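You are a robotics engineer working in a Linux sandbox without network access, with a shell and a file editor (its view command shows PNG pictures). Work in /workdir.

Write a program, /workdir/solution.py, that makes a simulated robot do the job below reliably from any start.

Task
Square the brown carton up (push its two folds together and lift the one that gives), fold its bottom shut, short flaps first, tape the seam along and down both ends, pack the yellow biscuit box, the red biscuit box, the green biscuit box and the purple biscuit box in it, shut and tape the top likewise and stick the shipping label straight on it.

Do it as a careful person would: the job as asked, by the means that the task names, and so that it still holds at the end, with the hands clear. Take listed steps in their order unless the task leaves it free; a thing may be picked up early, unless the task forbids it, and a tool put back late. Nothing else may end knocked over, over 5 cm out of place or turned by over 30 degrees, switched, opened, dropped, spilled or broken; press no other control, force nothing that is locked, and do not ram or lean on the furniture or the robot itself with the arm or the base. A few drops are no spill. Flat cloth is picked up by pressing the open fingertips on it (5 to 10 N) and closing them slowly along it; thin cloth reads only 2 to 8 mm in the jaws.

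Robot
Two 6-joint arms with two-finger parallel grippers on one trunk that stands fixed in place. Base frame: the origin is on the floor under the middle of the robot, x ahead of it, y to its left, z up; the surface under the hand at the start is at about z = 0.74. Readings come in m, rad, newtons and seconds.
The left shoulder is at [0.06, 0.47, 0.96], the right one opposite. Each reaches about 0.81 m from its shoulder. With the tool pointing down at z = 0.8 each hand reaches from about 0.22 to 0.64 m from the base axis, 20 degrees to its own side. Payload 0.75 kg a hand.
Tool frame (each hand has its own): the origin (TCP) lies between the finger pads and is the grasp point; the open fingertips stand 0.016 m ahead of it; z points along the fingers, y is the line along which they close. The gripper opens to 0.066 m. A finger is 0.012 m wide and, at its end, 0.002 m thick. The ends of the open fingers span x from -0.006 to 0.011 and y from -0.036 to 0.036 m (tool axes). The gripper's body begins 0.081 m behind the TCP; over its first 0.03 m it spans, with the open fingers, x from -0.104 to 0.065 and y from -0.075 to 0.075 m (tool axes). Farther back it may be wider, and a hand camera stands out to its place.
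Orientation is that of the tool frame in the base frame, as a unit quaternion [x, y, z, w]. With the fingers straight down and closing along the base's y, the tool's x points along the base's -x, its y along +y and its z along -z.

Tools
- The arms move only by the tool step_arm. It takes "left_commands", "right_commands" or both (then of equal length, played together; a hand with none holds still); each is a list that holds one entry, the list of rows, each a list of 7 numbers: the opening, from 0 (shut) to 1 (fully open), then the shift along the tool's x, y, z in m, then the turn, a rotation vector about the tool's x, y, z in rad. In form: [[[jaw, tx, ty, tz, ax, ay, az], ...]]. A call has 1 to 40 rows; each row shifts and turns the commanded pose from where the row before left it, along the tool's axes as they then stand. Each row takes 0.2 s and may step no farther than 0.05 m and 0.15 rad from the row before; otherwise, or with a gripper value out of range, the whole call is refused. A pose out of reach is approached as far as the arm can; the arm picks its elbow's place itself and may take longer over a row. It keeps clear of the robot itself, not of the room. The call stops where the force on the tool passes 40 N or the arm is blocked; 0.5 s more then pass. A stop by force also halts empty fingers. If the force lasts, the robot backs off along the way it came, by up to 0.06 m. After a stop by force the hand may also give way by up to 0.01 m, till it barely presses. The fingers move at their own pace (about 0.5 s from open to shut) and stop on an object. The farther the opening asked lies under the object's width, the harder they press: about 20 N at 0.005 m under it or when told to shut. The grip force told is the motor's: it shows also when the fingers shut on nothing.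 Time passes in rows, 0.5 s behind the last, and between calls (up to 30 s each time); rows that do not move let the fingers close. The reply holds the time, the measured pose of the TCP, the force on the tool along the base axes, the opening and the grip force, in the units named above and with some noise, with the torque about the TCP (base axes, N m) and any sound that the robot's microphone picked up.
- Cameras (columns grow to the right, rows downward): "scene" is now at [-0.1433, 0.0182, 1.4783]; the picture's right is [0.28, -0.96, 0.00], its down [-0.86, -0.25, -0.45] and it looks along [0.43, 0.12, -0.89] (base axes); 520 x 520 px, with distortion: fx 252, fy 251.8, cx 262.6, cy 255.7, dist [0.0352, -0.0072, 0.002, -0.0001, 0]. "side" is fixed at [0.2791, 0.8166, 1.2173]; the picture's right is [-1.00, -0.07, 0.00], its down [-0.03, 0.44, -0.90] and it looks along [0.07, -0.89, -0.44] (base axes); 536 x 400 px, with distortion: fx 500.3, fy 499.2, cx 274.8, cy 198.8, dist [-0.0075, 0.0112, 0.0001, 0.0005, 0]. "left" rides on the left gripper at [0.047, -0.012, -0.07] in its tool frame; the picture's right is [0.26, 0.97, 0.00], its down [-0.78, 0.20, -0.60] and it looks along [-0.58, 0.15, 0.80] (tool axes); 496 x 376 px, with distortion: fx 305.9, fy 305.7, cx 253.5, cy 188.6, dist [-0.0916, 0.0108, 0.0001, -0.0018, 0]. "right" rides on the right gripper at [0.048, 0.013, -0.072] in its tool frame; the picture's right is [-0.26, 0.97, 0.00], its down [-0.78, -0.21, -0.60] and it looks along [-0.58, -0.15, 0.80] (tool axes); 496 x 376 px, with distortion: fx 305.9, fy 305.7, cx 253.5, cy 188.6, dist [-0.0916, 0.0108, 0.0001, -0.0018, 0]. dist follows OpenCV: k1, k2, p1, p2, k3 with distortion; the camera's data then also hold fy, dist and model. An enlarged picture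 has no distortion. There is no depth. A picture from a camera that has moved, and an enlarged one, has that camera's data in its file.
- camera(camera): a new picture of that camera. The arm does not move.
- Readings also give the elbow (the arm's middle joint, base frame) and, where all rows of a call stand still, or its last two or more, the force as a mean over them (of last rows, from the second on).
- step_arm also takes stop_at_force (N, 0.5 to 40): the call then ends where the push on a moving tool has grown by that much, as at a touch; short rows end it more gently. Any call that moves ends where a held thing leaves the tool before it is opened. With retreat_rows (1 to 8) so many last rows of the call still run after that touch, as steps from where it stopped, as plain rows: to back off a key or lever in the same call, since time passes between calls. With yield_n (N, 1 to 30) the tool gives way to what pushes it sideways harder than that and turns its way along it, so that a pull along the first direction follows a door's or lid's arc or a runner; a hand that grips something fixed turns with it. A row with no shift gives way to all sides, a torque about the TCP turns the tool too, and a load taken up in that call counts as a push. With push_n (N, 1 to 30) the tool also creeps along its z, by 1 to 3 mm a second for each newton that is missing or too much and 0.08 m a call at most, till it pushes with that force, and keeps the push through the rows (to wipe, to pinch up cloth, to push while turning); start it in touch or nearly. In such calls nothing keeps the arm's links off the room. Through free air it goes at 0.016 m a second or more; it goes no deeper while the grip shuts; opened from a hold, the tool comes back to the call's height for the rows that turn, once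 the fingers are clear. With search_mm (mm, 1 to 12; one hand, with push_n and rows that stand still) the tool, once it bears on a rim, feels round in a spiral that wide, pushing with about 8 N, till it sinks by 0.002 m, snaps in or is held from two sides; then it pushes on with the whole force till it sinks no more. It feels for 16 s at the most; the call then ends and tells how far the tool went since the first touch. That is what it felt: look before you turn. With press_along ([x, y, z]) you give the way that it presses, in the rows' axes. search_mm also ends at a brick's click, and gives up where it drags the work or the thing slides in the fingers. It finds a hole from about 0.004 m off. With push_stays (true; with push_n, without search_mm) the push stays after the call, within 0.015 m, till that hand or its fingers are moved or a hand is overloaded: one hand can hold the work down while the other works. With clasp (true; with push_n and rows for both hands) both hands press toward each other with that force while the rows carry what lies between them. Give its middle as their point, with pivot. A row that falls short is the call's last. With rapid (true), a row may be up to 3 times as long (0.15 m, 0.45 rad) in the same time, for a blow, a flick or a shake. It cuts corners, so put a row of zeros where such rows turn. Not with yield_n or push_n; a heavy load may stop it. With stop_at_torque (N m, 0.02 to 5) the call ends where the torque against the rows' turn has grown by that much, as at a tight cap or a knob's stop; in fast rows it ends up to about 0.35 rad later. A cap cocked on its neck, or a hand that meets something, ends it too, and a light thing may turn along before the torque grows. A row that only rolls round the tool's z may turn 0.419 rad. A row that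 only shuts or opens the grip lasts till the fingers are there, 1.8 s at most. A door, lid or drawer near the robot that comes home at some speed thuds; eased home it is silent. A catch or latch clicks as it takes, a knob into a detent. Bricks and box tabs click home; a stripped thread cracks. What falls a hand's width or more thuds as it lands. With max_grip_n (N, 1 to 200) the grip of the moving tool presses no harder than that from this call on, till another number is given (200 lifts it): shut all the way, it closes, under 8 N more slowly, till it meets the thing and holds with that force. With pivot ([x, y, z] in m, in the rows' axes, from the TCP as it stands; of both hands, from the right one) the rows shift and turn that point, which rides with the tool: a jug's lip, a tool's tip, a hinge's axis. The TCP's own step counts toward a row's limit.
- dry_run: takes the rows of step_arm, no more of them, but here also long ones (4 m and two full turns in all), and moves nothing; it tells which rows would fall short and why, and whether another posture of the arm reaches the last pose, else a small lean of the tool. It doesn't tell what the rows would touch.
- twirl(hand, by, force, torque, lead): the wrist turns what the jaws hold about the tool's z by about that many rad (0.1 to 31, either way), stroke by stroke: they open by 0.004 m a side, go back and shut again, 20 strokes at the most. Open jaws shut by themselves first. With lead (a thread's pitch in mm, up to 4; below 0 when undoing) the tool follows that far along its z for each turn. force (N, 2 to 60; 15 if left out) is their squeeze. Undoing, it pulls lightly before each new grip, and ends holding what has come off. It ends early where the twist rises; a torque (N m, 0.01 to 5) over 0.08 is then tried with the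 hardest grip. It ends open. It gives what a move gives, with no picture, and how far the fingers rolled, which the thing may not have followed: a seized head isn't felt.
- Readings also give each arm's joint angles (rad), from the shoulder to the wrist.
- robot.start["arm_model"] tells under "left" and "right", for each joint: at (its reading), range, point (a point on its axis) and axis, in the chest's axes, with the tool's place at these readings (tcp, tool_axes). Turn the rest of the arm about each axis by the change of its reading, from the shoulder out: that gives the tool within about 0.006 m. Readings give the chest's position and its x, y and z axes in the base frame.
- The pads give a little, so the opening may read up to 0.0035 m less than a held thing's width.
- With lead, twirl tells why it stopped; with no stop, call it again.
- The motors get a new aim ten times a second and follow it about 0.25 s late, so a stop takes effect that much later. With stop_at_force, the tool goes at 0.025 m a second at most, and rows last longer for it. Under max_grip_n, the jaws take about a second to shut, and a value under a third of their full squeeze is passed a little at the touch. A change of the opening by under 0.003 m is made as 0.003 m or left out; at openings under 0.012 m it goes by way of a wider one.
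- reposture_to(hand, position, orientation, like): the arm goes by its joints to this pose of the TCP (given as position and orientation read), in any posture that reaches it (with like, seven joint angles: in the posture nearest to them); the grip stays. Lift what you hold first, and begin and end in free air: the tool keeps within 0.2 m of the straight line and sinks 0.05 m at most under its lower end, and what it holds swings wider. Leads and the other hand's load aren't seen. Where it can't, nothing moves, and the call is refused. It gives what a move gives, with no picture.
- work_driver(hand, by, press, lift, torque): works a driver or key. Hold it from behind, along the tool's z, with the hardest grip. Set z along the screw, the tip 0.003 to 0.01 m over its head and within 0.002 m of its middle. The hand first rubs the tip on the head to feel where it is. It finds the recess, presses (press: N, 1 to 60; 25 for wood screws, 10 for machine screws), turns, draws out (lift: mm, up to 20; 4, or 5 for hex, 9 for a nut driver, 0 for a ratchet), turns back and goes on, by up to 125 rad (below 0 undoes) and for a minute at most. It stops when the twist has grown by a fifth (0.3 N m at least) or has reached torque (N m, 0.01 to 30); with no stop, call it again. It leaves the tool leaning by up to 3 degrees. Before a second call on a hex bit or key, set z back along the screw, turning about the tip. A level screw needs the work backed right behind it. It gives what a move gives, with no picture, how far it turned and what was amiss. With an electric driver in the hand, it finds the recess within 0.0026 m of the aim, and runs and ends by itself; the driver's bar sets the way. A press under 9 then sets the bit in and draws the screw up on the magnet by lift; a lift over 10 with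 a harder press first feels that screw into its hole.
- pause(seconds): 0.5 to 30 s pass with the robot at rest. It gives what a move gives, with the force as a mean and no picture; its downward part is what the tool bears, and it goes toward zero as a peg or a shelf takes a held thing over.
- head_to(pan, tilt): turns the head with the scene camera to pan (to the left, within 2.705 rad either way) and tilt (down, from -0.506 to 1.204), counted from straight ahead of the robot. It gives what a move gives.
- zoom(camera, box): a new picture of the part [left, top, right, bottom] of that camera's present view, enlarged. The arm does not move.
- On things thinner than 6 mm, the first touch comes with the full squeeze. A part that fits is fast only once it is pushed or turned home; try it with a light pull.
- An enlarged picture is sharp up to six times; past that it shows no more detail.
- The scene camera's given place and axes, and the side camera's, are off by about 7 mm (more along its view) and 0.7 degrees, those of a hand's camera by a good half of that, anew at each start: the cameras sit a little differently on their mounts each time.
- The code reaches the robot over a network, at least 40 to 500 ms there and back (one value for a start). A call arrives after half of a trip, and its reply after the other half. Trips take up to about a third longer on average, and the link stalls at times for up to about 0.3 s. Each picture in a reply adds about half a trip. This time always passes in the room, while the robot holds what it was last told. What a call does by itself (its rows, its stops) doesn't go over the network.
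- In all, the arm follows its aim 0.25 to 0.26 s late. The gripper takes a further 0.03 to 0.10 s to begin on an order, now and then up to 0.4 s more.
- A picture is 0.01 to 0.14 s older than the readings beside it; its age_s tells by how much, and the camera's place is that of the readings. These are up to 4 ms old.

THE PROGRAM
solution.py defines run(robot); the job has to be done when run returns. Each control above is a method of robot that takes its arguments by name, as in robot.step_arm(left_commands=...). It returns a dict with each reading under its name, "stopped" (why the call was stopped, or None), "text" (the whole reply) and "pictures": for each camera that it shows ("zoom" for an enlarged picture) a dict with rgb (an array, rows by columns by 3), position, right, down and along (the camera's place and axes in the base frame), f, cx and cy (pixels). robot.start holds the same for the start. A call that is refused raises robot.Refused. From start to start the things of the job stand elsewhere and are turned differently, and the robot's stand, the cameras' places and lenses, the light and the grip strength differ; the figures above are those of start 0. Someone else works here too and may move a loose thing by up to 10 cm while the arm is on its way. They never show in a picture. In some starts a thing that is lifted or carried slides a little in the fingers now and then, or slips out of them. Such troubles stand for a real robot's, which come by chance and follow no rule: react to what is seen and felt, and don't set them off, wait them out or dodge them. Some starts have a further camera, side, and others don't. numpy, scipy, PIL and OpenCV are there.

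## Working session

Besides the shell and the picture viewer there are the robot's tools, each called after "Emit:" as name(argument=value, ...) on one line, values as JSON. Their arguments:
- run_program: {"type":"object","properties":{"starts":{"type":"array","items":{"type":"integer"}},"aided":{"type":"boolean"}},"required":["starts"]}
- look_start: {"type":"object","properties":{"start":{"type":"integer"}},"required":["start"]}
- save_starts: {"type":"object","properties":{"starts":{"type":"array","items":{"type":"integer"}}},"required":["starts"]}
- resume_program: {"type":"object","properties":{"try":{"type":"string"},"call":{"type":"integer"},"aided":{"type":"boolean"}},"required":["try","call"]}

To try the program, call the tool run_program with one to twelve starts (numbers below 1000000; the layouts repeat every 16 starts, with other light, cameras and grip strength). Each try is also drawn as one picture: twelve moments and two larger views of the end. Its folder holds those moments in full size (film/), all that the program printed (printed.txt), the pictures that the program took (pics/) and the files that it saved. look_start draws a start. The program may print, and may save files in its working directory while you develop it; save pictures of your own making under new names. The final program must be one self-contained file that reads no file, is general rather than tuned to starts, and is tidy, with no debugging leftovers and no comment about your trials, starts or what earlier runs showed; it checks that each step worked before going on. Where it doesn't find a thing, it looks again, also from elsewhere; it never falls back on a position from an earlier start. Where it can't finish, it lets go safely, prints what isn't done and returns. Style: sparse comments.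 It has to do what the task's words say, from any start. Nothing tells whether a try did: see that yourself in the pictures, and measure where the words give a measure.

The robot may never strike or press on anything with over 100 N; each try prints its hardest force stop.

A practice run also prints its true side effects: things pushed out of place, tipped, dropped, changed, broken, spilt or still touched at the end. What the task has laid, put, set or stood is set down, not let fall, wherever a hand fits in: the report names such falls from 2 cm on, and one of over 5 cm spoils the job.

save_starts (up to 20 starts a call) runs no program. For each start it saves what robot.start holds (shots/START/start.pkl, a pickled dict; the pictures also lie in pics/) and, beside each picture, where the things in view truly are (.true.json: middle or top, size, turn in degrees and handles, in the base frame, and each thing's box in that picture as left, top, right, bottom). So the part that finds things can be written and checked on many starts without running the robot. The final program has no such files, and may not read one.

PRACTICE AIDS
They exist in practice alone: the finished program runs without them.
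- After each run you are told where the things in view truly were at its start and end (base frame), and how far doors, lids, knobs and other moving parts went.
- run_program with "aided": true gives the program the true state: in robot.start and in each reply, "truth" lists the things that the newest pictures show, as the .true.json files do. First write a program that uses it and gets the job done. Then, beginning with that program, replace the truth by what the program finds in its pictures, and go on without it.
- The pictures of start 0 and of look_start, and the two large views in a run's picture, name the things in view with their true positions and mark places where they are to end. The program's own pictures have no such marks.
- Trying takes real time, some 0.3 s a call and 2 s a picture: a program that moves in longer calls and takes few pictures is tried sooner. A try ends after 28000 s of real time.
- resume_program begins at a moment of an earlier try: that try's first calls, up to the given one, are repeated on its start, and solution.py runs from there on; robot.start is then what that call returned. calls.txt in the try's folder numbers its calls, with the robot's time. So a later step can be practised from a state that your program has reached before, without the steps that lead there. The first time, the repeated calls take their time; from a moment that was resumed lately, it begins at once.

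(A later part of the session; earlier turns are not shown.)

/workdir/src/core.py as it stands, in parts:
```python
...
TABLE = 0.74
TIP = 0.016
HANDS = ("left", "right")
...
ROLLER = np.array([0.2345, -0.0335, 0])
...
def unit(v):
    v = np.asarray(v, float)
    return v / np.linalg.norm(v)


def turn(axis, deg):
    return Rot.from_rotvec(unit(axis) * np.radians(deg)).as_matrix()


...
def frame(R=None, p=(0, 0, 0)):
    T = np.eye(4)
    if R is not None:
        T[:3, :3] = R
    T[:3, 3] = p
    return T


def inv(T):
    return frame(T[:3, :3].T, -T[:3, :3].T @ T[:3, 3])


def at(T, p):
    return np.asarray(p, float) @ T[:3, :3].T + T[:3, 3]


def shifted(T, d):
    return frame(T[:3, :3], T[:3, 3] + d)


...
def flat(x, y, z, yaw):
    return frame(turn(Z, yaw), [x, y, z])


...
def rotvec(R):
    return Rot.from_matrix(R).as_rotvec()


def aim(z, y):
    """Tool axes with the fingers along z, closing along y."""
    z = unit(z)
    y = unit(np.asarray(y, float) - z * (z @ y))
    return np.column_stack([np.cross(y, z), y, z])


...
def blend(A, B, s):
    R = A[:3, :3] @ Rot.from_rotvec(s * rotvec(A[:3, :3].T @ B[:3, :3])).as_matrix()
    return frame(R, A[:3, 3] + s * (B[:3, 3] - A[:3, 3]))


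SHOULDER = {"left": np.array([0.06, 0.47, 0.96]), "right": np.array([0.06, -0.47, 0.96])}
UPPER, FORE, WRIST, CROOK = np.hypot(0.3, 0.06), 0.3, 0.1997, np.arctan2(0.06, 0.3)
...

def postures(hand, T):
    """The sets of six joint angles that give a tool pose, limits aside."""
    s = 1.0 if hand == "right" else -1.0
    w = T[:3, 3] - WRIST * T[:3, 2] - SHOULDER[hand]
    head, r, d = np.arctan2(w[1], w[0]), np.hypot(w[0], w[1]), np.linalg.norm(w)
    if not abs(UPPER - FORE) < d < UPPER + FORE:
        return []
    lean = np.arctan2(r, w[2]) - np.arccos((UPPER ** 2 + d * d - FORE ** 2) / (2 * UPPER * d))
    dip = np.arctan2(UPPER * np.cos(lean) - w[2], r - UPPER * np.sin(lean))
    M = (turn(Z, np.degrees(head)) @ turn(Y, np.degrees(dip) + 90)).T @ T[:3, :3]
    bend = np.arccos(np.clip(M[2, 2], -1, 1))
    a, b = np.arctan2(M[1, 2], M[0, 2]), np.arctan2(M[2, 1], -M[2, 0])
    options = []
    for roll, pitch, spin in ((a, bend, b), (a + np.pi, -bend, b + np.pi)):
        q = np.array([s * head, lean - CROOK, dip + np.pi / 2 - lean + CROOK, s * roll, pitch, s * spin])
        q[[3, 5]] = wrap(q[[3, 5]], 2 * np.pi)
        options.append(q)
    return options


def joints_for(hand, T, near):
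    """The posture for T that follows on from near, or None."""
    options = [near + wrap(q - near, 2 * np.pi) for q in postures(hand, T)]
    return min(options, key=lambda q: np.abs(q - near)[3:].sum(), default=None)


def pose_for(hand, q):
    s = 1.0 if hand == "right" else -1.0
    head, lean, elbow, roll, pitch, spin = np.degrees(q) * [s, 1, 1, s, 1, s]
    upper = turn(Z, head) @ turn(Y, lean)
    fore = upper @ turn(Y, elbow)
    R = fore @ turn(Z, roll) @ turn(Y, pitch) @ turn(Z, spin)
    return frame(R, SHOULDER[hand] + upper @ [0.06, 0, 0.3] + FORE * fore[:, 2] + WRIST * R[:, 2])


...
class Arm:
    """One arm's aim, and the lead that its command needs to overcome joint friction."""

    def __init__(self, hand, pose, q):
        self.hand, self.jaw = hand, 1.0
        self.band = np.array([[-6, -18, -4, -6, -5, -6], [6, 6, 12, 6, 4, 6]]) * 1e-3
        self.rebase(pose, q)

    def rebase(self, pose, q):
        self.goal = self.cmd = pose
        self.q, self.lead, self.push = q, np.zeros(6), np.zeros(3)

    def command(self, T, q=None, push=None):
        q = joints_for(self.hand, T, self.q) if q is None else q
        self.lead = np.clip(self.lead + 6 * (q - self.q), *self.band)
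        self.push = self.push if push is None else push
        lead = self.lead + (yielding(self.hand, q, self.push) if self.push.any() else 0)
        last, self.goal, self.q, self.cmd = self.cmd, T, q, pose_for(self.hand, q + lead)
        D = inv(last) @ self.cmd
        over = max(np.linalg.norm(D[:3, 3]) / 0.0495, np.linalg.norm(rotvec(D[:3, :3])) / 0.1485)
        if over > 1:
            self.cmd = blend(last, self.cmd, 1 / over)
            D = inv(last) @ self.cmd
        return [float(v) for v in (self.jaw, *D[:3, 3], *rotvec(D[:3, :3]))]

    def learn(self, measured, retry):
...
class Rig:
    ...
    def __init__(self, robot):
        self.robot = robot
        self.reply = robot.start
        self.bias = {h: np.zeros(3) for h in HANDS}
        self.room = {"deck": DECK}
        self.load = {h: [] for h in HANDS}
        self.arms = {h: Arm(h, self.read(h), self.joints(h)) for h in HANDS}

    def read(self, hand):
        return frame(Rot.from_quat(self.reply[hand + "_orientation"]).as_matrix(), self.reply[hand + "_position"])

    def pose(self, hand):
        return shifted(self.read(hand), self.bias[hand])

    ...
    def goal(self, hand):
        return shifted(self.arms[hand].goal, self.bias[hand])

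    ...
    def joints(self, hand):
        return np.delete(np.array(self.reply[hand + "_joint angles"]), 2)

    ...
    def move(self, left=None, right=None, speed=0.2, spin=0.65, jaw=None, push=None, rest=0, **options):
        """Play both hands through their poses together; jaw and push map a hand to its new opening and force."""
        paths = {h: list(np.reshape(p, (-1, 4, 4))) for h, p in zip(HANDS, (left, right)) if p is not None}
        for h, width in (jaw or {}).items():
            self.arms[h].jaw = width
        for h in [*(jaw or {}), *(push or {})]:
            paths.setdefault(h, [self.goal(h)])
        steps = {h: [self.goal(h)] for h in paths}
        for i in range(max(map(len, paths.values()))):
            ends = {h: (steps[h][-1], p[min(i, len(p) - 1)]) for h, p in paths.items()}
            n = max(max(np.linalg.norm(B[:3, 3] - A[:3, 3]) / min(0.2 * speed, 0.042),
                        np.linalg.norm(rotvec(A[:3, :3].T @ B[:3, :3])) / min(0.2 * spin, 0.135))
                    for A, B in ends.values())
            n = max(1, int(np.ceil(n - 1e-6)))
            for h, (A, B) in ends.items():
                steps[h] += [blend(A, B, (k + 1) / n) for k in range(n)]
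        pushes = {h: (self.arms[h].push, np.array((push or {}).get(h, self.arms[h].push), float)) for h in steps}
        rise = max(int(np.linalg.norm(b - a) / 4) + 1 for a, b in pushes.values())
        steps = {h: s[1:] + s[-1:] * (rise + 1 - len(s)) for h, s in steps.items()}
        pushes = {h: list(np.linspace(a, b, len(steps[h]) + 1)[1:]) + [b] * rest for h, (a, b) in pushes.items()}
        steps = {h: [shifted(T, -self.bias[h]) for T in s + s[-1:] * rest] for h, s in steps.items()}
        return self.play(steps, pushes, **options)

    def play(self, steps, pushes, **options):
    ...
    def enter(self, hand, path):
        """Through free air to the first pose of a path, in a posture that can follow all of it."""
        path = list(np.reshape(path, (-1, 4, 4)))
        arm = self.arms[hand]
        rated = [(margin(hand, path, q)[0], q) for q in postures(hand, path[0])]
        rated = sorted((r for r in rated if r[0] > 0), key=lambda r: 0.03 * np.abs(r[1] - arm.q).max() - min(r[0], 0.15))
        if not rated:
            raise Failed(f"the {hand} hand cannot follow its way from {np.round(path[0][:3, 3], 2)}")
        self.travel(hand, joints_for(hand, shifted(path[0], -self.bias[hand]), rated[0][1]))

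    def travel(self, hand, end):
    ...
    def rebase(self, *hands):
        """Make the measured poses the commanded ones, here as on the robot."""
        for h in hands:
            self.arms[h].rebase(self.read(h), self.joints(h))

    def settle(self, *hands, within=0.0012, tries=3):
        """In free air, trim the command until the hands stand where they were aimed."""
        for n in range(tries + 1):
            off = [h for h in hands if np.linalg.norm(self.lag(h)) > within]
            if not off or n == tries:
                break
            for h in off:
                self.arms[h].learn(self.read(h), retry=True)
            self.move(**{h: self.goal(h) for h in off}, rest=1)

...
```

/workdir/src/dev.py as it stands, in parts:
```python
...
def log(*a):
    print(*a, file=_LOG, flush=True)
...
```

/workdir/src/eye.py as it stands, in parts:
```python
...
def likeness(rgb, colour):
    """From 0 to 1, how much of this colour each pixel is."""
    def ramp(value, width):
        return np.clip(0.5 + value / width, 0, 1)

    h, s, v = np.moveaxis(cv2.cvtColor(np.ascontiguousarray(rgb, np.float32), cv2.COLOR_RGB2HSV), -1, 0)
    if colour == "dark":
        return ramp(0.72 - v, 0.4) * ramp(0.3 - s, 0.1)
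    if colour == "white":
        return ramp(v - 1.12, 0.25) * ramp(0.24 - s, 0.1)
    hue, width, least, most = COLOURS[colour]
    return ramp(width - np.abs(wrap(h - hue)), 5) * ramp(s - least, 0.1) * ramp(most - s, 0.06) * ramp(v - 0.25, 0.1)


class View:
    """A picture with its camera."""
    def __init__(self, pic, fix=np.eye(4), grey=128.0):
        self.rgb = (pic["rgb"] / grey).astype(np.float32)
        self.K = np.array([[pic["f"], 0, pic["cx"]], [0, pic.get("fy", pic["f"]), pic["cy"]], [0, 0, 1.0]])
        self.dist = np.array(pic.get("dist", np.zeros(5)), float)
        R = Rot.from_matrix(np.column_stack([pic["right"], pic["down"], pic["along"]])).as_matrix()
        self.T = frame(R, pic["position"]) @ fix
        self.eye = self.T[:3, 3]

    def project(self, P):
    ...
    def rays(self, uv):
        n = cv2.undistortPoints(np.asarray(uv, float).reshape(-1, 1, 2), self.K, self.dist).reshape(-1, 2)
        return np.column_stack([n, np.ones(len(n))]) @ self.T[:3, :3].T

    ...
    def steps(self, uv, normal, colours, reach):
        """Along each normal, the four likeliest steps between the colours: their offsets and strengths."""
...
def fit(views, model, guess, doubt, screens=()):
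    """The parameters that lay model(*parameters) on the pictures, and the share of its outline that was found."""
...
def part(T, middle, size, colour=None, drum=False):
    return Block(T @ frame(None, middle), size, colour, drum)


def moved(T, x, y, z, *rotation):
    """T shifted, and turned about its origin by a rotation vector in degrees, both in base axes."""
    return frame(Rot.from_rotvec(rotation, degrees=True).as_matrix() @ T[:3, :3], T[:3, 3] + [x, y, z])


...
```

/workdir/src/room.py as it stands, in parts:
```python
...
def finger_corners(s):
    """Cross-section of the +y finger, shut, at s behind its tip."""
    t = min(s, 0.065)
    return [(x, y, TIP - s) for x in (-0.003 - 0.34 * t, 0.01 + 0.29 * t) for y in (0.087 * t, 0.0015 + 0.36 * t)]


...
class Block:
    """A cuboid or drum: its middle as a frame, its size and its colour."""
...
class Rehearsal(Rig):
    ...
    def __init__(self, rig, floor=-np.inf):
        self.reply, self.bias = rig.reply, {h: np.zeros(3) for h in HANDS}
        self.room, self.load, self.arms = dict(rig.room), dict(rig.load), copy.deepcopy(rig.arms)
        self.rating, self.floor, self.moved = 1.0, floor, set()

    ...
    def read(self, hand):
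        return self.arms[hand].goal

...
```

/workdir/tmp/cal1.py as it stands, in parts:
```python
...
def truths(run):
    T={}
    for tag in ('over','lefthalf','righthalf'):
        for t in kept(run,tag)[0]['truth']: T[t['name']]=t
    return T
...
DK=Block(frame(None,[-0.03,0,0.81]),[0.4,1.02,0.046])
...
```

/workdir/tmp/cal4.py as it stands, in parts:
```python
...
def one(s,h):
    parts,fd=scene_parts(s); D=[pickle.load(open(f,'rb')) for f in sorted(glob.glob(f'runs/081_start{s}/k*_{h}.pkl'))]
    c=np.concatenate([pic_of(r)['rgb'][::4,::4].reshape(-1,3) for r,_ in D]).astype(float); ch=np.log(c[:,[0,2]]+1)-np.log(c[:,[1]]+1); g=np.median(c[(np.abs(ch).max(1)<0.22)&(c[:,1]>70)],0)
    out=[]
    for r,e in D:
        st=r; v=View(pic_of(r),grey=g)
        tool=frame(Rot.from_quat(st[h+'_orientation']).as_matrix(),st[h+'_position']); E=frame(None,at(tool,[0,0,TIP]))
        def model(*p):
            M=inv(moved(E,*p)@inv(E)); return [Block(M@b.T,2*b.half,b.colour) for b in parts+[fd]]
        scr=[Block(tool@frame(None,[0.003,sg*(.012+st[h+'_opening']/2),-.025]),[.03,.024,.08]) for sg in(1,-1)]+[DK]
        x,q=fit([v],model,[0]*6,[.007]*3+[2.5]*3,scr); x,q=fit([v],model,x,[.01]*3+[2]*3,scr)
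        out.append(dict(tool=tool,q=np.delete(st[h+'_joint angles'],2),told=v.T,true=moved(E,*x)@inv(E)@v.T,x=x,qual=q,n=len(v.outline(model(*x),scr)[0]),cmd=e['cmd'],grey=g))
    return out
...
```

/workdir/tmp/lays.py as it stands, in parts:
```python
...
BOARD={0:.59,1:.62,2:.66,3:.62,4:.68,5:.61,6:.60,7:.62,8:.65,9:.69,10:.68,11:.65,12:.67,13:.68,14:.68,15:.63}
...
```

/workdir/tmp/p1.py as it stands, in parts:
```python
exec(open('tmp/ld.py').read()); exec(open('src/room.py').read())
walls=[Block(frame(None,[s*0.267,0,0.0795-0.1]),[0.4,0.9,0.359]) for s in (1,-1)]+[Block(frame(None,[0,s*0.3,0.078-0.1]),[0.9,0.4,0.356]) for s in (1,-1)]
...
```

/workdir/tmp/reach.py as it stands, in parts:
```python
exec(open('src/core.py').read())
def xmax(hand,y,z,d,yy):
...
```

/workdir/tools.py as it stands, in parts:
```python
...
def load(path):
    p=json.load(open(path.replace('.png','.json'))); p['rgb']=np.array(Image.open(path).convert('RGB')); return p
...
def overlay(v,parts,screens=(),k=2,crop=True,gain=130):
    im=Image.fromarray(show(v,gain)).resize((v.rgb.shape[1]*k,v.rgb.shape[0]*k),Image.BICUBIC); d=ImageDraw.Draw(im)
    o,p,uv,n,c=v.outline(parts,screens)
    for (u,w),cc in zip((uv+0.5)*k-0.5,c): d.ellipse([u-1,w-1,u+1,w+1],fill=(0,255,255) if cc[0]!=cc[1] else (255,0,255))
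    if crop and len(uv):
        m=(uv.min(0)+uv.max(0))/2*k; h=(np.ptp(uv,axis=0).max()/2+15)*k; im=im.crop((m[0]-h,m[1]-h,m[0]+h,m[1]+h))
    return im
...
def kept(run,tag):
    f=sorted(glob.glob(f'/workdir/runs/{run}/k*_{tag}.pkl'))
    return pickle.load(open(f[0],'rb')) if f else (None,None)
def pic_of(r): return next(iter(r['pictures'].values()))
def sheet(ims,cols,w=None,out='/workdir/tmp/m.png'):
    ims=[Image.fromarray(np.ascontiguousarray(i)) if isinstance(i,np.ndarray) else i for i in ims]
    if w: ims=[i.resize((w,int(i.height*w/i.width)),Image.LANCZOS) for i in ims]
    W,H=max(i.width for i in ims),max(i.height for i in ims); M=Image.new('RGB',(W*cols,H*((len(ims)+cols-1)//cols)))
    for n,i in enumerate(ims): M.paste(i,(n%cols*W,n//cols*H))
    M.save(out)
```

```bash
cd /workdir && sed -i "s/st=r; v=View/st=e['state']; v=View/" tmp/cal4.py && time python3 tmp/cal4.py
```

```text
(0, 'left') [0.8 0.9 0.8 0.8 0.8 0.8 0.8 0.8 0.8 0.9 0.9 0.9 0.9 0.8 0.9 0.9 0.8 0.8 0.7 0.9 0.9 0.8 0.9 0.8 0.8 0.8]
(0, 'right') [0.9 0.8 0.8 0.9 0.8 0.8 0.8 0.8 0.9 0.9 0.9 0.8 0.8 0.8 0.8 0.9 0.7 0.9 0.8 0.6 0.7 0.6 0.8 0.8 0.9 0.8]
(2, 'left') [0.8 0.8 0.9 0.8 0.8 0.7 0.8 0.7 0.7 0.7 0.7 0.7 0.8 0.9 0.8 0.8 0.9 0.8 0.9 0.8 0.8 0.8 0.8 0.8 0.8 0.8]
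(2, 'right') [0.9 0.8 0.9 0.7 0.8 0.8 0.8 0.8 0.9 0.9 0.9 0.9 0.8 0.8 0.8 0.8 0.7 0.8 0.8 0.7 0.8 0.8 0.7 0.8 0.8 0.8]
(4, 'left') [0.8 0.8 0.9 0.9 0.8 0.8 0.7 0.7 0.7 0.7 0.8 0.9 0.9 0.9 0.9 0.8 0.8 0.8 0.8 0.7 0.8 0.9 0.7 0.8 0.8 0.8]
(4, 'right') [0.9 0.8 0.8 0.9 0.8 0.8 0.8 0.7 0.8 0.9 0.9 0.9 0.9 0.9 0.8 0.8 0.8 0.9 0.8 0.9 0.9 0.9 0.9 0.9 0.8 0.8]
(5, 'left') [0.8 0.7 0.9 0.9 0.8 0.3 0.8 0.8 0.1 0.7 0.8 0.2 0.8 0.9 0.8 0.8 0.9 0.7 0.9 0.8 0.7 0.3 0.8 0.9 0.8 0.7]
(5, 'right') [0.8 0.8 0.8 0.9 0.7 0.8 0.8 0.8 0.8 0.8 0.7 0.8 0.8 0.8 0.8 0.8 0.6 0.8 0.8 0.7 0.8 0.7 0.7 0.8 0.8 0.8]
[ 0.7  0.1  2.   0.4  0.7 -0.6] [8. 2. 6.] [-4.   3.3  6. ] 0.82 272 [ 0.4 -0.3 -0. ]
[ 1.   0.   2.1 -0.1  0.5 -0.3] [3. 4. 1.] [-3.1  4.1  6. ] 0.71 332 [-0.1 -0.5  0.2]
[ 1.   0.3  1.6 -0.2  1.1 -0.5] [-2.  1. -3.] [-3.5  3.8  4.9] 0.87 345 [ 0.3 -0.   0.3]
[ 0.4  0.5  1.2  0.4  1.5 -0.8] [ 5. -1.  9.] [-4.7  2.3  3.9] 0.86 245 [0.4 0.3 0.4]
[ 0.7  0.8  0.8  0.   1.7 -1.3] [-4. -4. -2.] [-4.2  2.8  3.5] 0.8 291 [ 0.5  0.  -0.5]
[ 0.3  0.5  1.5  0.7  1.2 -1.7] [  4. -10.   9.] [-4.   3.9 -0.1] 0.3 251 [ 0.4  0.2 -0.6]
[ 0.2  0.5  1.6  0.8  1.3 -1.6] [15. -1. 13.] [-4.   1.5  6. ] 0.82 224 [ 0.5  0.3 -0.2]
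[ 0.3  0.4  1.8  0.9  1.1 -1.3] [16.  1. 12.] [-3.9  2.1  6. ] 0.81 264 [ 0.5  0.2 -0.6]
[ 0.4  0.2  2.   0.9  0.8 -1.4] [-8. -3. -2.] [-5.9  3.6  0.2] 0.08 231 [ 0.3  0.3 -0.7]
[ 0.4  0.1  2.1  0.8  0.8 -1.4] [14.  2.  9.] [-3.9  2.5  6.5] 0.74 267 [ 0.8  0.1 -0.2]
[ 0.5  0.3  2.   0.9  0.6 -1.5] [15.  4.  8.] [-3.6  2.5  6.7] 0.79 264 [ 0.1  0.2 -0.8]
[ 0.4  0.2  2.1  1.   0.7 -2.2] [12. -4.  3.] [-4.8  1.3 -2.5] 0.18 216 [0.2 0.1 0. ]
[ 0.9  0.2  1.6 -0.1  1.  -1.7] [-5. -1. -1.] [-4.3  3.6  4.3] 0.82 340 [ 0.4  0.1 -0.1]
[ 0.9  0.6  1.3 -0.2  0.8 -1.8] [-4.  3. -1.] [-3.9  3.4  5.3] 0.89 374 [-0.2 -1.   0.1]
[ 0.9  0.2  2.  -0.4  0.5 -1.5] [-2.  4. -2.] [-3.8  3.1  6.4] 0.83 202 [ 0.2 -0.1 -0.8]
[ 1.4  0.4  1.5 -0.9  1.2 -1.6] [ -4.   9. -15.] [-1.7  4.8  4.4] 0.81 349 [-0.  -0.9 -0.2]
[ 1.3  0.5  1.5 -0.9  1.1 -2.4] [-12.   2.  -9.] [0.8 3.2 6.1] 0.91 72 [ 0.8 -0.2 -0.3]
[ 1.2  0.6  1.2 -0.4  1.3  0.7] [-5.  5. -0.] [-2.1  5.3  5.6] 0.72 359 [ 0.7  0.1 -0.8]
[0.7 0.3 1.6 0.5 1.  0.8] [4. 5. 7.] [-4.8  3.6  4.9] 0.86 259 [ 0.4 -0.7 -0.2]
[ 1.4  1.1  0.5 -0.6  1.7  1.6] [ -4.  10. -11.] [-1.9  4.6  3.1] 0.79 182 [ 0.5  0.1 -1.2]
[ 1.3  0.6  1.4 -0.6  1.   1.6] [-4. 10. -7.] [-1.9  4.8  5.8] 0.69 192 [-0.2 -0.6 -0.5]
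[ 1.5  0.3  1.9 -0.8  1.   1.7] [ -8.   8. -15.] [2.1 1.8 3.8] 0.29 76 [-0.3 -0.6 -0.2]
[ 1.2  0.1  2.1 -0.7  0.5  0.8] [ 2. 11. -2.] [-2.3  4.7  6.2] 0.76 316 [ 0.5 -0.5 -0.3]
[ 0.9 -0.1  2.2  0.6  0.3  1.9] [2. 7. 1.] [-3.6  3.3  5.6] 0.87 241 [-0.  -0.4 -0.5]
[0.6 0.3 2.  1.3 0.5 2.2] [ 8. 10.  6.] [-3.9  2.1  7. ] 0.78 280 [ 0.3 -0.2  0.5]
[ 1.4 -0.1  2.5 -1.6  0.5  2.6] [ 0. 19. -5.] [-0.8  4.2  7.2] 0.7 196 [-0.1 -0.1 -0.3]
real	2m1.086s
user	2m1.070s
sys	0m0.176s
```

```bash
cd /workdir && cat > tmp/cal5.py <<'E'
exec(open('tools.py').read())
R=pickle.load(open('tmp/hand.pkl','rb'))
def se3(p): return frame(Rot.from_rotvec(p[3:]).as_matrix(),p[:3])
def grav(h,q):
    # torque per unit weight at the hand's middle and at the forearm's middle
    def pts(q):
        T=pose_for(h,q); f=pose_for(h,np.r_[q[:4],0,0]); return np.array([at(T,[-0.01,0,-0.11])[2]*1.0+at(f,[0,0,-WRIST-0.15])[2]*0.8+at(f,[0,0,-WRIST-0.3])[2]*0.4])
    return np.array([(pts(q+1e-4*e)-pts(q))[0]/1e-4 for e in np.eye(6)])
def resid(p,h,D,use):
    out=[]
    for d in D:
        q=d['qq']+p[:6]
        if 'g' in use: q=q-p[12:18]*d['g']
        if 'b' in use: q=q-p[18:24]*np.sign(d['g'])*(np.arange(6)>0)
        if 'd' in use: q=q+p[30:36]*np.sign(d['lead'])
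        T=pose_for(h,q)
        if 's' in use: S=frame(None,SHOULDER[h]); T=S@se3(p[24:30])@inv(S)@T
        cam=T@d['mount']@se3(p[6:12]); tip=inv(d['mount'])@[0,0,TIP,1]
        out.append(np.r_[(cam@tip-d['true']@tip)[:3]*1000,np.degrees(rotvec(cam[:3,:3]@d['true'][:3,:3].T))*3])
    return np.array(out)
if __name__=='__main__':
  for (s,h),D in R.items():
    D=[d for d in D if d['qual']>0.65 and d['n']>150]
    for d in D:
        d['qq']=joints_for(h,d['tool'],d['q']); d['mount']=inv(d['tool'])@d['told']; d['g']=grav(h,d['qq']); d['lead']=joints_for(h,d['cmd'],d['q'])-d['qq']
    line=f'{s} {h[0]} n={len(D)} raw {np.sqrt((resid(np.zeros(36),h,D,"")[:,:3]**2).sum(1).mean()):.1f}'
    for use in ('','g','s','gb','gd'):
        r=least_squares(lambda p:np.r_[resid(p,h,D,use).ravel(),p*10],np.zeros(36),loss='soft_l1',f_scale=2,max_nfev=12); e=resid(r.x,h,D,use)
        line+=f' | {use}: {np.sqrt((e[:,:3]**2).sum(1).mean()):.1f}mm {np.sqrt((e[:,3:]**2).sum(1).mean())/3:.2f}d'
        if use=='g': pg=r.x
    print(line); print('   off',np.degrees(pg[:6]).round(1),'mount',(1000*pg[6:9]).round(1),np.degrees(pg[9:12]).round(1),'flex',pg[12:18].round(3))
E
time python3 tmp/cal5.py
```

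```text
0 l n=26 raw 15.6 | : 2.8mm 0.57d | g: 2.8mm 0.57d | s: 1.9mm 0.46d | gb: 2.8mm 0.58d | gd: 2.8mm 0.57d
   off [-0.7 -0.1 -0.4  1.9 -0.4 -1.8] mount [  5.7   1.4 -13.8] [ 0.  -0.4  0.9] flex [ 0.    -0.002  0.035 -0.017 -0.057 -0.013]
0 r n=23 raw 10.9 | : 4.5mm 1.10d | g: 4.2mm 1.08d | s: 3.7mm 0.88d | gb: 4.2mm 1.08d | gd: 4.2mm 1.09d
   off [ 1.5 -0.2 -0.5 -3.1 -0.7  1.1] mount [ 0.5 -0.7  0.6] [-0.6 -0.3 -0.4] flex [-0.     0.025  0.002 -0.043 -0.039  0.03 ]
2 l n=26 raw 8.8 | : 2.4mm 0.48d | g: 2.2mm 0.50d | s: 1.8mm 0.35d | gb: 2.2mm 0.49d | gd: 2.1mm 0.50d
   off [-0.8  1.2 -0.7  1.2  1.8 -1.7] mount [ 3.5 -1.3 -1.7] [0.4 0.5 0.5] flex [ 0.    -0.009 -0.008 -0.063  0.016  0.018]
2 r n=26 raw 14.0 | : 2.6mm 0.65d | g: 2.4mm 0.68d | s: 2.2mm 0.44d | gb: 2.4mm 0.69d | gd: 2.4mm 0.68d
   off [-0.2 -0.5 -0.2  0.9 -0.7 -3.4] mount [ 8.1 -2.8 13.1] [-0.1 -1.9  2.4] flex [-0.    -0.     0.04   0.038  0.003 -0.045]
4 l n=26 raw 12.1 | : 3.1mm 0.80d | g: 3.0mm 0.80d | s: 2.8mm 0.58d | gb: 3.0mm 0.79d | gd: 2.9mm 0.80d
   off [ 1.1 -0.5 -0.3 -1.1 -2.4  2.1] mount [-3.3 -3.  -5.2] [-0.4 -0.1  0.4] flex [-0.     0.005  0.042  0.046 -0.    -0.021]
4 r n=26 raw 7.0 | : 3.4mm 0.78d | g: 3.3mm 0.71d | s: 2.8mm 0.54d | gb: 3.3mm 0.70d | gd: 3.3mm 0.68d
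   off [ 0.   0.9 -0.3 -1.4  2.1 -0.3] mount [ 0.8 -2.3 -1. ] [-0.4 -1.1  1.8] flex [ 0.    -0.003 -0.022 -0.098 -0.038 -0.086]
5 l n=21 raw 12.6 | : 3.2mm 0.74d | g: 3.0mm 0.73d | s: 2.7mm 0.48d | gb: 3.0mm 0.72d | gd: 2.8mm 0.76d
   off [-1.7 -0.5 -0.5  5.5 -0.7  2.7] mount [ 3.5  3.3 -0.8] [ 0.1 -0.6  1.1] flex [-0.     0.004  0.062  0.032 -0.058 -0.044]
5 r n=25 raw 9.0 | : 2.6mm 0.83d | g: 2.6mm 0.84d | s: 2.2mm 0.43d | gb: 2.6mm 0.83d | gd: 2.5mm 0.80d
   off [ 1.3  0.3 -0.2 -3.3  0.7 -2.2] mount [ 1.8 -1.8  3.9] [-0.4 -1.2  1.4] flex [ 0.    -0.003 -0.001  0.004  0.068 -0.029]
real	1m8.924s
user	1m9.031s
sys	0m0.064s
```

```bash
cd /workdir && cat > tmp/cal6.py <<'E'
exec(open('tools.py').read())
R=pickle.load(open('tmp/hand.pkl','rb'))
def links(h,q):
    s=1.0 if h=='right' else -1.0; d=np.degrees(q)*[s,1,1,s,1,s]
    T=frame(None,SHOULDER[h]); out=[T]
    for ax,a,off in zip((Z,Y,Y,Z,Y,Z),d,([0,0,0],[0,0,0],[.06,0,.3],[0,0,.2],[0,0,.1],[0,0,.07])):
        T=T@frame(turn(ax,a),off); out.append(T)
    return out+[T@frame(None,[0,0,WRIST-.07])]
def jac(F,p):
    Rm=F[:3,:3]; J=np.zeros((6,6)); J[:3,:3]=Rm; J[3:,3:]=Rm; J[:3,3:]=np.cross(Rm.T,p-F[:3,3]).T; return J
def build(h,D):
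    A=[];b=[]
    for d in D:
        q=joints_for(h,d['tool'],d['q']); L=links(h,q); p=at(d['tool'],[0,0,TIP])
        A.append(np.hstack([jac(F,p) for F in L]+[jac(d['told'],p)])); b.append(np.r_[d['x'][:3],np.radians(d['x'][3:])])
    return np.array(A),np.array(b)
def prior(jo,ro,tr,tool_t,base_t,base_r,wr=2.5):
    P=np.zeros((9,6)); P[:,:3]=tr*1e-3; P[:,3:]=np.radians(ro)
    for j,ax in enumerate((2,1,1,2,1,2)): P[j+1,3+ax]=np.radians(jo if j<3 else wr)
    P[0,:3]=base_t*1e-3; P[0,3:]=np.radians(base_r); P[7,:3]=tool_t*1e-3; P[8,:3]=.0025; P[8,3:]=np.radians(.25)
    return P.ravel()
N=np.array([.0015]*3+[np.radians(.3)]*3)
def solve(A,b,P):
    M=(A/N[None,:,None]).reshape(-1,len(P))*P; y=(b/N).ravel()
    x=np.linalg.solve(M.T@M+np.eye(len(P)),M.T@y)
    ev=0.5*((y-M@x)@(y-M@x)+x@x+np.linalg.slogdet(M.T@M+np.eye(len(P)))[1])
    return x*P,ev
S={k:build(k[1],[d for d in D if d['qual']>0.65 and d['n']>150]) for k,D in R.items()}
if __name__=='__main__':
    from scipy.optimize import minimize
    r=minimize(lambda t:sum(solve(A,b,prior(*np.exp(t)))[1] for A,b in S.values()),np.log([1,.3,1,5,3,.5,2.5]),method='Nelder-Mead',options=dict(maxfev=500)); print('prior',np.exp(r.x).round(2),r.fun)
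    P=prior(*np.exp(r.x)); rng=np.random.default_rng(0)
    for k,(A,b) in S.items():
        x,_=solve(A,b,P); e=b-A@x; line=f'{k} fit {1000*np.sqrt((e[:,:3]**2).sum(1).mean()):.1f}mm {np.degrees(np.sqrt((e[:,3:]**2).sum(1).mean())):.2f}d  cv'
        for n in (4,8,14):
            E=[]
            for _ in range(30):
                i=rng.permutation(len(A)); x2,_=solve(A[i[:n]],b[i[:n]],P); E.append(((b-A@x2)[i[n:],:3]**2).sum(1).mean())
            line+=f' {1000*np.sqrt(np.mean(E)):.1f}'
        X_=x.reshape(9,6); print(line,'base',(1000*X_[0,:3]).round(),np.degrees(X_[0,3:]).round(1),'tool',(1000*X_[7,:3]).round())
E
time python3 tmp/cal6.py
```

```text
prior [1.02 0.   0.52 3.55 3.19 0.45 1.89] 949.9292260879458
(0, 'left') fit 1.9mm 0.44d  cv 3.7 2.5 2.3 base [ 1.  5. -0.] [-0.2 -0.6  0. ] tool [ 5.  1. -7.]
(0, 'right') fit 3.6mm 0.85d  cv 5.6 4.7 4.5 base [-2.  2.  1.] [-0.6 -0.8  0.2] tool [-0.  0.  1.]
(2, 'left') fit 1.8mm 0.34d  cv 2.9 2.3 2.3 base [ 4. -2.  0.] [0.2 0.1 0.1] tool [ 2.  2. -1.]
(2, 'right') fit 2.2mm 0.44d  cv 3.6 2.7 2.6 base [-1. -2. -3.] [ 0.2 -0.5 -0. ] tool [-4.  3.  7.]
(4, 'left') fit 2.8mm 0.57d  cv 4.0 3.6 3.4 base [-6. -2. -2.] [ 0.1 -0.1 -0.1] tool [ 3. -3. -2.]
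(4, 'right') fit 2.8mm 0.53d  cv 4.4 3.7 3.5 base [ 3. -0. -4.] [ 0.2 -0.8  0.1] tool [ 2.  0. -1.]
(5, 'left') fit 2.5mm 0.44d  cv 3.9 3.3 3.1 base [-6.  3. -3.] [-0.2 -0.3  0.3] tool [-1.  2. -2.]
(5, 'right') fit 2.2mm 0.42d  cv 3.2 2.9 2.7 base [-1.  2. -4.] [-0.3 -0.6  0.2] tool [-1. -0.  1.]
real	0m3.253s
user	0m3.258s
sys	0m0.148s
```

```bash
cd /workdir && cat > tmp/fing.py <<'E'
exec(open('tools.py').read())
R=pickle.load(open('tmp/hand.pkl','rb')); ims=[]
for s,h in ((0,'left'),(4,'left'),(2,'right'),(5,'right')):
    D=[pickle.load(open(f,'rb')) for f in sorted(glob.glob(f'runs/081_start{s}/k*_{h}.pkl'))][::3]
    pic=dict(pic_of(D[0][0])); pic['rgb']=np.median([pic_of(r)['rgb'] for r,_ in D],0); d=R[s,h][0]
    v=View(pic,grey=d['grey']); im=Image.fromarray((255*np.clip(v.rgb/1.2,0,1)**0.7).astype(np.uint8)).resize((496*3,376*3),Image.BICUBIC); dr=ImageDraw.Draw(im)
    for sg in (1,-1):
        for t in (0,.01,.02,.04):
            for p in finger_corners(t):
                u,w=(v.project(at(d['tool'],(np.array(p)+[0,.033,0])*[1,sg,1]))+.5)*3; dr.ellipse([u-2,w-2,u+2,w+2],fill=(0,255,255) if p[0]>0 else (255,0,255))
    ims.append(im.crop((100*3,100*3,420*3,330*3))); print(D[0][1]['state'][h+'_opening'])
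sheet(ims,2,680)
E
python3 tmp/fing.py
```

```text
0.066
0.0659
0.0659
0.0661
```

View /workdir/tmp/m.png

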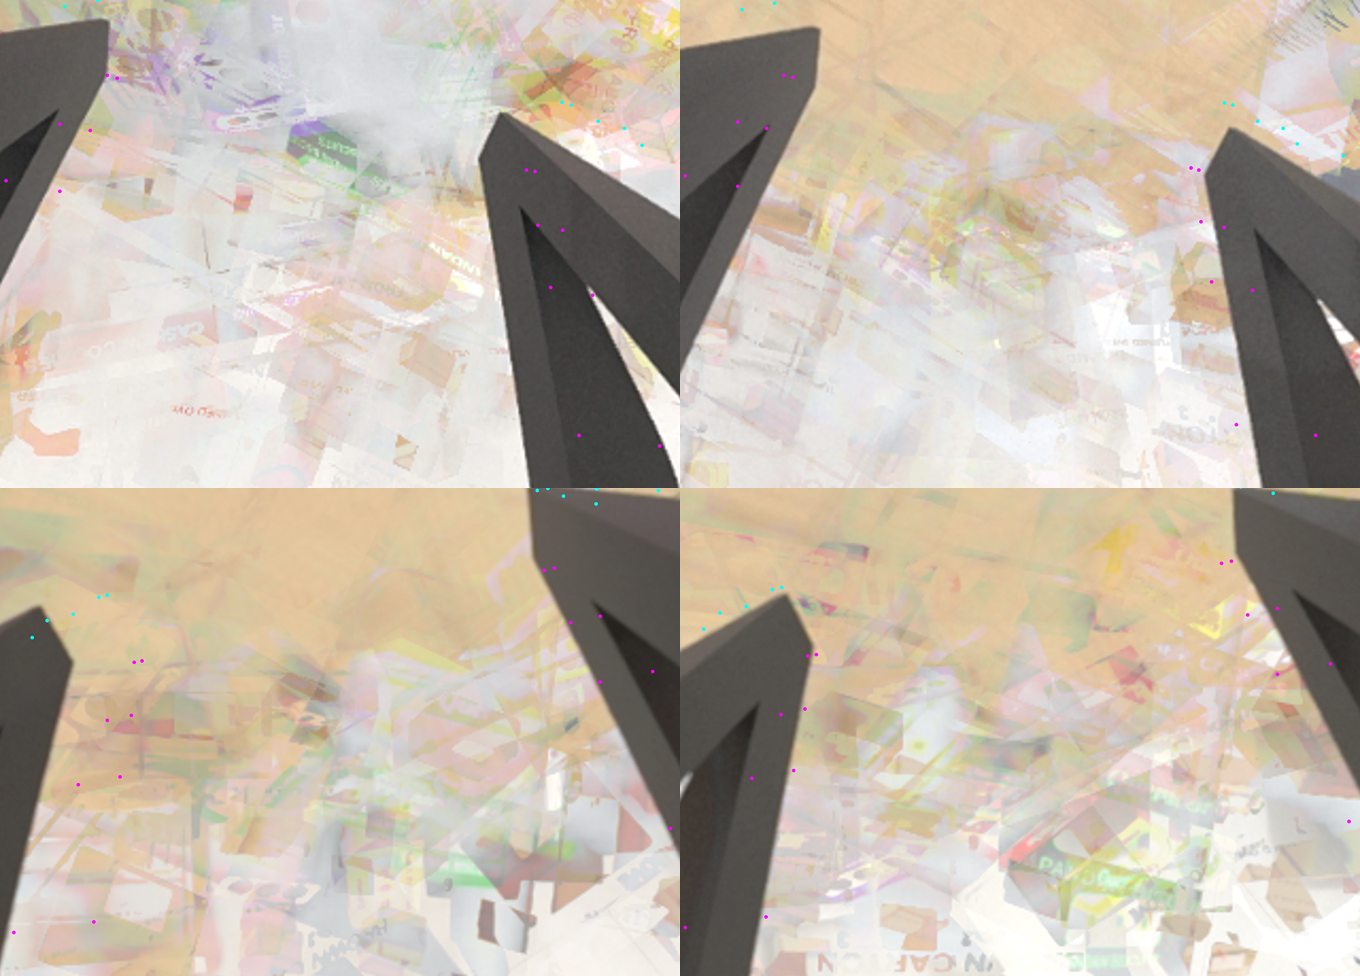

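```bash
cd /workdir && cat > tmp/fing2.py <<'E'
exec(open('tools.py').read())
def corners(v,tool,bright,half=0.033):
    """pixel of each finger's two corners"""
    out=[]
    dark=cv2.morphologyEx((bright<0.5).astype(np.uint8),cv2.MORPH_OPEN,np.ones((2,2))); n,lab=cv2.connectedComponents(dark)
    for sg in (1,-1):
        P=lambda x,y,z: v.project(at(tool,[x,sg*(half+y),z]))
        a,b=P(.01,0,TIP),P(-.002,0,TIP)
        u,w=P(.013,.008,TIP-.028).astype(int)
        if not lab[w,u]: return None
        pts=np.argwhere(lab==lab[w,u])[:,::-1]; pts=pts[np.linalg.norm(pts-a,axis=1)<70]
        e1=unit(a-b); e2=unit(a-P(.01+.0029,.0036,TIP-.01)); e3=unit(b-P(-.002-.0034,.0009,TIP-.01))
        for d in (unit(e1+e2),unit(e3-e1)):
            sc=pts@d; out.append(pts[sc>sc.max()-1].mean(0))
    return np.array(out)
res=[]
for s in sorted(map(int,os.listdir('shots'))):
    st=pickle.load(open(f'shots/{s}/start.pkl','rb'))
    for h in HANDS:
        pic=st['pictures'][h]; tool=frame(Rot.from_quat(st[h+'_orientation']).as_matrix(),st[h+'_position']); v=View(pic,grey=150.)
        c=corners(v,tool,v.rgb.max(2))
        if c is None: continue
        d=v.rays(c)@tool[:3,:3]; o=at(inv(tool),v.eye); p=o+d*((TIP-o[2])/d[:,2])[:,None]
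        res.append(1000*p[:,:2].ravel())
res=np.array(res); ok=(np.abs(res[:,0]-res[:,4])<3)&(np.abs(res[:,0]-res[:,2]-np.median(res[:,0]-res[:,2]))<2)&(np.abs(res[:,4]-res[:,6]-np.median(res[:,4]-res[:,6]))<2)
print(len(res),ok.sum(),np.median(res,0).round(1),res[ok].mean(0).round(1),res[ok].std(0).round(1))
R=pickle.load(open('tmp/hand.pkl','rb'))
for (s,h),DD in R.items():
    D=[pickle.load(open(f,'rb')) for f in sorted(glob.glob(f'runs/081_start{s}/k*_{h}.pkl'))][::3]
    v=View(pic_of(D[0][0]),grey=DD[0]['grey']); tool=DD[0]['tool']
    c=corners(v,tool,np.median([(pic_of(r)['rgb']/DD[0]['grey']).max(2) for r,_ in D],0))
    d=v.rays(c)@tool[:3,:3]; o=at(inv(tool),v.eye); p=o+d*((TIP-o[2])/d[:,2])[:,None]; print(s,h,(1000*p[:,:2].ravel()).round(1))
E
python3 tmp/fing2.py
```

```text
Traceback (most recent call last):
  File "/workdir/tmp/fing2.py", line 21, in <module>
    c=corners(v,tool,v.rgb.max(2))
  File "/workdir/tmp/fing2.py", line 14, in corners
    sc=pts@d; out.append(pts[sc>sc.max()-1].mean(0))
                                ~~~~~~^^
ValueError: zero-size array to reduction operation maximum which has no identity
```

```bash
cd /workdir && sed -i 's/        e1=unit(a-b);/        if not len(pts): return None\n        e1=unit(a-b);/' tmp/fing2.py && python3 tmp/fing2.py
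```

```text
24 14 [  8.9  33.9  -1.3  32.5   8.8 -32.9  -0.9 -32.2] [  9.1  34.   -0.5  33.9   9.1 -33.5  -0.4 -33.4] [2.2 2.4 2.4 2.4 2.2 3.7 2.4 3.8]Traceback (most recent call last):
  File "/workdir/tmp/fing2.py", line 33, in <module>
    d=v.rays(c)@tool[:3,:3]; o=at(inv(tool),v.eye); p=o+d*((TIP-o[2])/d[:,2])[:,None]; print(s,h,(1000*p[:,:2].ravel()).round(1))
      ~~~~~~^^^
  File "<string>", line 583, in rays
ValueError: cannot reshape array of size 1 into shape (1,2)
```

```bash
cd /workdir && python3 - <<'E'
c=open('src/core.py').read()
def rep(a,b,n=1):
    global c
    assert c.count(a)>=1,a
    c=c.replace(a,b)
rep('''    return Rot.from_rotvec(unit(axis) * np.radians(deg)).as_matrix()
''','''    return rotation(np.radians(deg) * axis)


def rotation(vector):
    return cv2.Rodrigues(np.array(vector, float))[0]
''')
rep("    return Rot.from_matrix(R).as_rotvec()","    return cv2.Rodrigues(np.ascontiguousarray(R))[0].ravel()")
rep("Rot.from_rotvec(s * rotvec(A[:3, :3].T @ B[:3, :3])).as_matrix()","rotation(s * rotvec(A[:3, :3].T @ B[:3, :3]))")
rep('''

def postures(hand, T):
    """The sets of six joint angles that give a tool pose, limits aside."""
    s = 1.0 if hand == "right" else -1.0
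''','''# How each arm truly differs from what its readings assume: at its base, in its joints' zeros and at its tool.
FAULTLESS = np.eye(4), np.zeros(6), np.eye(4)
FAULTS = dict.fromkeys(HANDS, FAULTLESS)


def postures(hand, T):
    """The sets of six joint angles that give a tool pose, limits aside."""
    s = 1.0 if hand == "right" else -1.0
    base, zero, tool = FAULTS[hand]
    T = inv(base) @ T @ inv(tool)
''')
rep("s * roll, pitch, s * spin])\n","s * roll, pitch, s * spin]) - zero\n")
rep('''def pose_for(hand, q):
    s = 1.0 if hand == "right" else -1.0
    head, lean, elbow, roll, pitch, spin = np.degrees(q) * [s, 1, 1, s, 1, s]
''','''def pose_for(hand, q, faults=None):
    s = 1.0 if hand == "right" else -1.0
    base, zero, tool = faults or FAULTS[hand]
    head, lean, elbow, roll, pitch, spin = np.degrees(q + zero) * [s, 1, 1, s, 1, s]
''')
rep("    return frame(R, SHOULDER[hand] + upper @ [0.06, 0, 0.3] + FORE * fore[:, 2] + WRIST * R[:, 2])","    return base @ frame(R, SHOULDER[hand] + upper @ [0.06, 0, 0.3] + FORE * fore[:, 2] + WRIST * R[:, 2]) @ tool")
rep('''    def __init__(self, hand, pose, q):
        self.hand, self.jaw = hand, 1.0
''','''    def __init__(self, hand):
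        self.hand, self.jaw = hand, 1.0
''')
rep('''        self.rebase(pose, q)

    def rebase(self, pose, q):
        self.goal = self.cmd = pose
''','''
    def rebase(self, pose, q, told=None):
        self.goal, self.cmd = pose, told
''')
rep("pose_for(self.hand, q + lead)","pose_for(self.hand, q + lead, FAULTLESS)")
rep('''        self.bias = {h: np.zeros(3) for h in HANDS}
''','')
rep('''        self.arms = {h: Arm(h, self.read(h), self.joints(h)) for h in HANDS}

    def read(self, hand):
''','''        self.arms = {h: Arm(h) for h in HANDS}
        FAULTS.update(dict.fromkeys(HANDS, FAULTLESS))
        self.rebase(*HANDS)

    def told(self, hand):
''')
rep("        return shifted(self.read(hand), self.bias[hand])","        q = self.joints(hand)\n        return self.told(hand) @ inv(pose_for(hand, q, FAULTLESS)) @ pose_for(hand, q)")
rep("        return shifted(self.arms[hand].goal, self.bias[hand])","        return self.arms[hand].goal")
rep("        steps = {h: [shifted(T, -self.bias[h]) for T in s + s[-1:] * rest] for h, s in steps.items()}\n        return self.play(steps, pushes, **options)","        return self.play({h: s + s[-1:] * rest for h, s in steps.items()}, pushes, **options)")
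rep("self.travel(hand, joints_for(hand, shifted(path[0], -self.bias[hand]), rated[0][1]))","self.travel(hand, rated[0][1])")
rep("self.arms[h].rebase(self.read(h), self.joints(h))","self.arms[h].rebase(self.pose(h), self.joints(h), self.told(h))")
rep("learn(self.read(h), retry=True)","learn(self.pose(h), retry=True)")
open('src/core.py','w').write(c)
c=open('src/room.py').read()
rep("        self.reply, self.bias = rig.reply, {h: np.zeros(3) for h in HANDS}\n        self.room,","        self.reply = rig.reply\n        self.room,")
rep("    def read(self, hand):","    def pose(self, hand):")
open('src/room.py','w').write(c)
c=open('src/eye.py').read()
rep("ramp(0.72 - v, 0.4) * ramp(0.3 - s, 0.1)","ramp(0.72 - v, 0.4) * ramp(0.14 - s * v, 0.06)")
rep('''def moved(T, x, y, z, *rotation):
    """T shifted, and turned about its origin by a rotation vector in degrees, both in base axes."""
    return frame(Rot.from_rotvec(rotation, degrees=True).as_matrix() @ T[:3, :3], T[:3, 3] + [x, y, z])
''','''def motion(pivot, *step):
    """A shift, and a turn about pivot by a rotation vector in degrees."""
    R = rotation(np.radians(step[3:]))
    return frame(R, pivot - R @ pivot + step[:3])


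def carried(T, parts):
    return [Block(T @ b.T, 2 * b.half, b.colour, b.drum) for b in parts]
''')
open('src/eye.py','w').write(c)
E
cat >> tools.py <<'E'
def moved(T,*p): return motion(T[:3,3],*p)@T
E
cat > tmp/geo.py <<'E'
__name__='x'; exec(open('tmp/cal1.py').read())
R=pickle.load(open('tmp/hand.pkl','rb')); FIX=pickle.load(open('tmp/fix1.pkl','rb')); ims=[]
def fingers(a=0.34,b=0.087,c=0.29,d=0.36,w=0.01):
    parts=[]
    for s in (1,-1):
        parts+=[Block(frame(None,[.004,s*.0338,TIP-.002]),[w,.0015,.004],'dark'),
          part(frame(aim([a,-s*b,1],Y),[.004-w/2,s*.033,TIP]),[.002,s*.0005,-.016],[.004,.001,.028],'dark'),
          part(frame(aim([-c,-s*d,1],Y),[.004+w/2,s*.0345,TIP]),[-.002,-s*.0005,-.016],[.004,.001,.028],'dark')]
    return parts
for (s,h),DD in R.items():
    D=[pickle.load(open(f,'rb')) for f in sorted(glob.glob(f'runs/081_start{s}/k*_{h}.pkl'))][::2]
    pic=dict(pic_of(D[0][0])); pic['rgb']=np.median([pic_of(r)['rgb'] for r,_ in D],0); v=View(pic,grey=DD[0]['grey']); tool=DD[0]['tool']
    m=lambda x,y,z,*r: carried(tool@frame(None,[x,y,z]),fingers(*r))
    x,q=fit([v],m,[0,0,0,.34,.087,.29,.36,.01],[.003]*3+[.03,.001,.03,.001,.0005]); print(s,h,x.round(4),round(q,2))
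    if s==0 and h=='left': ims.append(overlay(v,m(*x),gain=200))
def gun(G,hx=0,hl=.12,hw=.022,hh=.03,rx=.129,ry=.026,rr=.0535,rh=.05,hub=.036,hz=.027):
    return [part(G,[hx,0,0],[hl,hw,hh],'red'),part(G,[rx,ry,0],[2*rr,2*rr,rh],'tape',True),part(G,[rx,ry,0],[2*hub,2*hub,2*hz],'red',True),part(G,ROLLER,[.024,.024,.05],'dark',True)]
def feeder(L,fx=.038,fl=.12,fw=.118,fh=.074): return [part(L,[0,0,0],[.09,.06,.0004],'white'),part(L,[fx,0,fh/2-.075],[fl,fw,fh],'dark')]
def board(x,y,w,W=.42,H=.297,lean=15): return [part(flat(x,y,TABLE,w)@frame(turn(Y,lean)),[.002,0,H/2],[.004,W,H],'white')]
exec(open('tmp/lays.py').read())
for s in FIX:
    run=f'080_start{s}'; fix,g=FIX[s]; T=truths(run); V={t:View(pic_of(kept(run,t)[0]),fix,g) for t in ('over','lefthalf','righthalf')}
    t=T['red tape gun']; G=flat(*t['handles'][0],t['yaw'])
    x,q=fit([V['righthalf']],lambda *p:gun(G,*p),[0,.12,.022,.03,.129,.026,.0535,.05,.036,.027],[.003]*10,[DK]); print('gun',x,round(q,2))
    if s==2: ims.append(overlay(V['righthalf'],gun(G,*x),[DK]))
    t=T['shipping label']; L=flat(*t['centre'],t['yaw']+90)
    x,q=fit([V['lefthalf']],lambda *p:feeder(L,*p),[.038,.12,.118,.074],[.005]*4,[DK]); print('   feeder',x,round(q,2))
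    if s==2: ims.append(overlay(V['lefthalf'],feeder(L,*x),[DK]))
    x,q=max((fit([V['over']],board,[BOARD[s],y,0,.42,.297,15],[.02,.03,3,.01,.02,2]) for y in(-.25,-.15,-.05,.05)),key=lambda r:r[1]); print('      board',x,round(q,2))
    if s==2: ims.append(overlay(V['over'],board(*x)))
sheet([i.resize((520,520)) for i in ims],2)
E
python3 tmp/geo.py | sort -s -k1,1
```

```text
0 left [-0.0078 -0.004   0.0092  0.3454  0.087   0.2442  0.36    0.0101] 0.44
0 right [ 0.0001  0.0025 -0.0049  0.3325  0.087   0.2354  0.36    0.0098] 0.49
2 left [-0.0042 -0.0031 -0.002   0.3316  0.087   0.2498  0.36    0.0099] 0.5
2 right [ 0.0017 -0.0018 -0.0003  0.3446  0.087   0.256   0.36    0.0102] 0.24
4 left [-0.0035  0.0032  0.001   0.3371  0.087   0.2409  0.36    0.0099] 0.49
4 right [-0.0032 -0.0001  0.0022  0.3408  0.087   0.2467  0.36    0.01  ] 0.47
5 left [ 0.0004 -0.003  -0.0018  0.3311  0.087   0.2408  0.36    0.0099] 0.47
5 right [ 0.0006  0.0015 -0.0023  0.3326  0.087   0.2334  0.36    0.0099] 0.49Traceback (most recent call last):
  File "/workdir/tmp/geo.py", line 23, in <module>
    t=T['red tape gun']; G=flat(*t['handles'][0],t['yaw'])
      ~^^^^^^^^^^^^^^^^
KeyError: 'red tape gun'
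```

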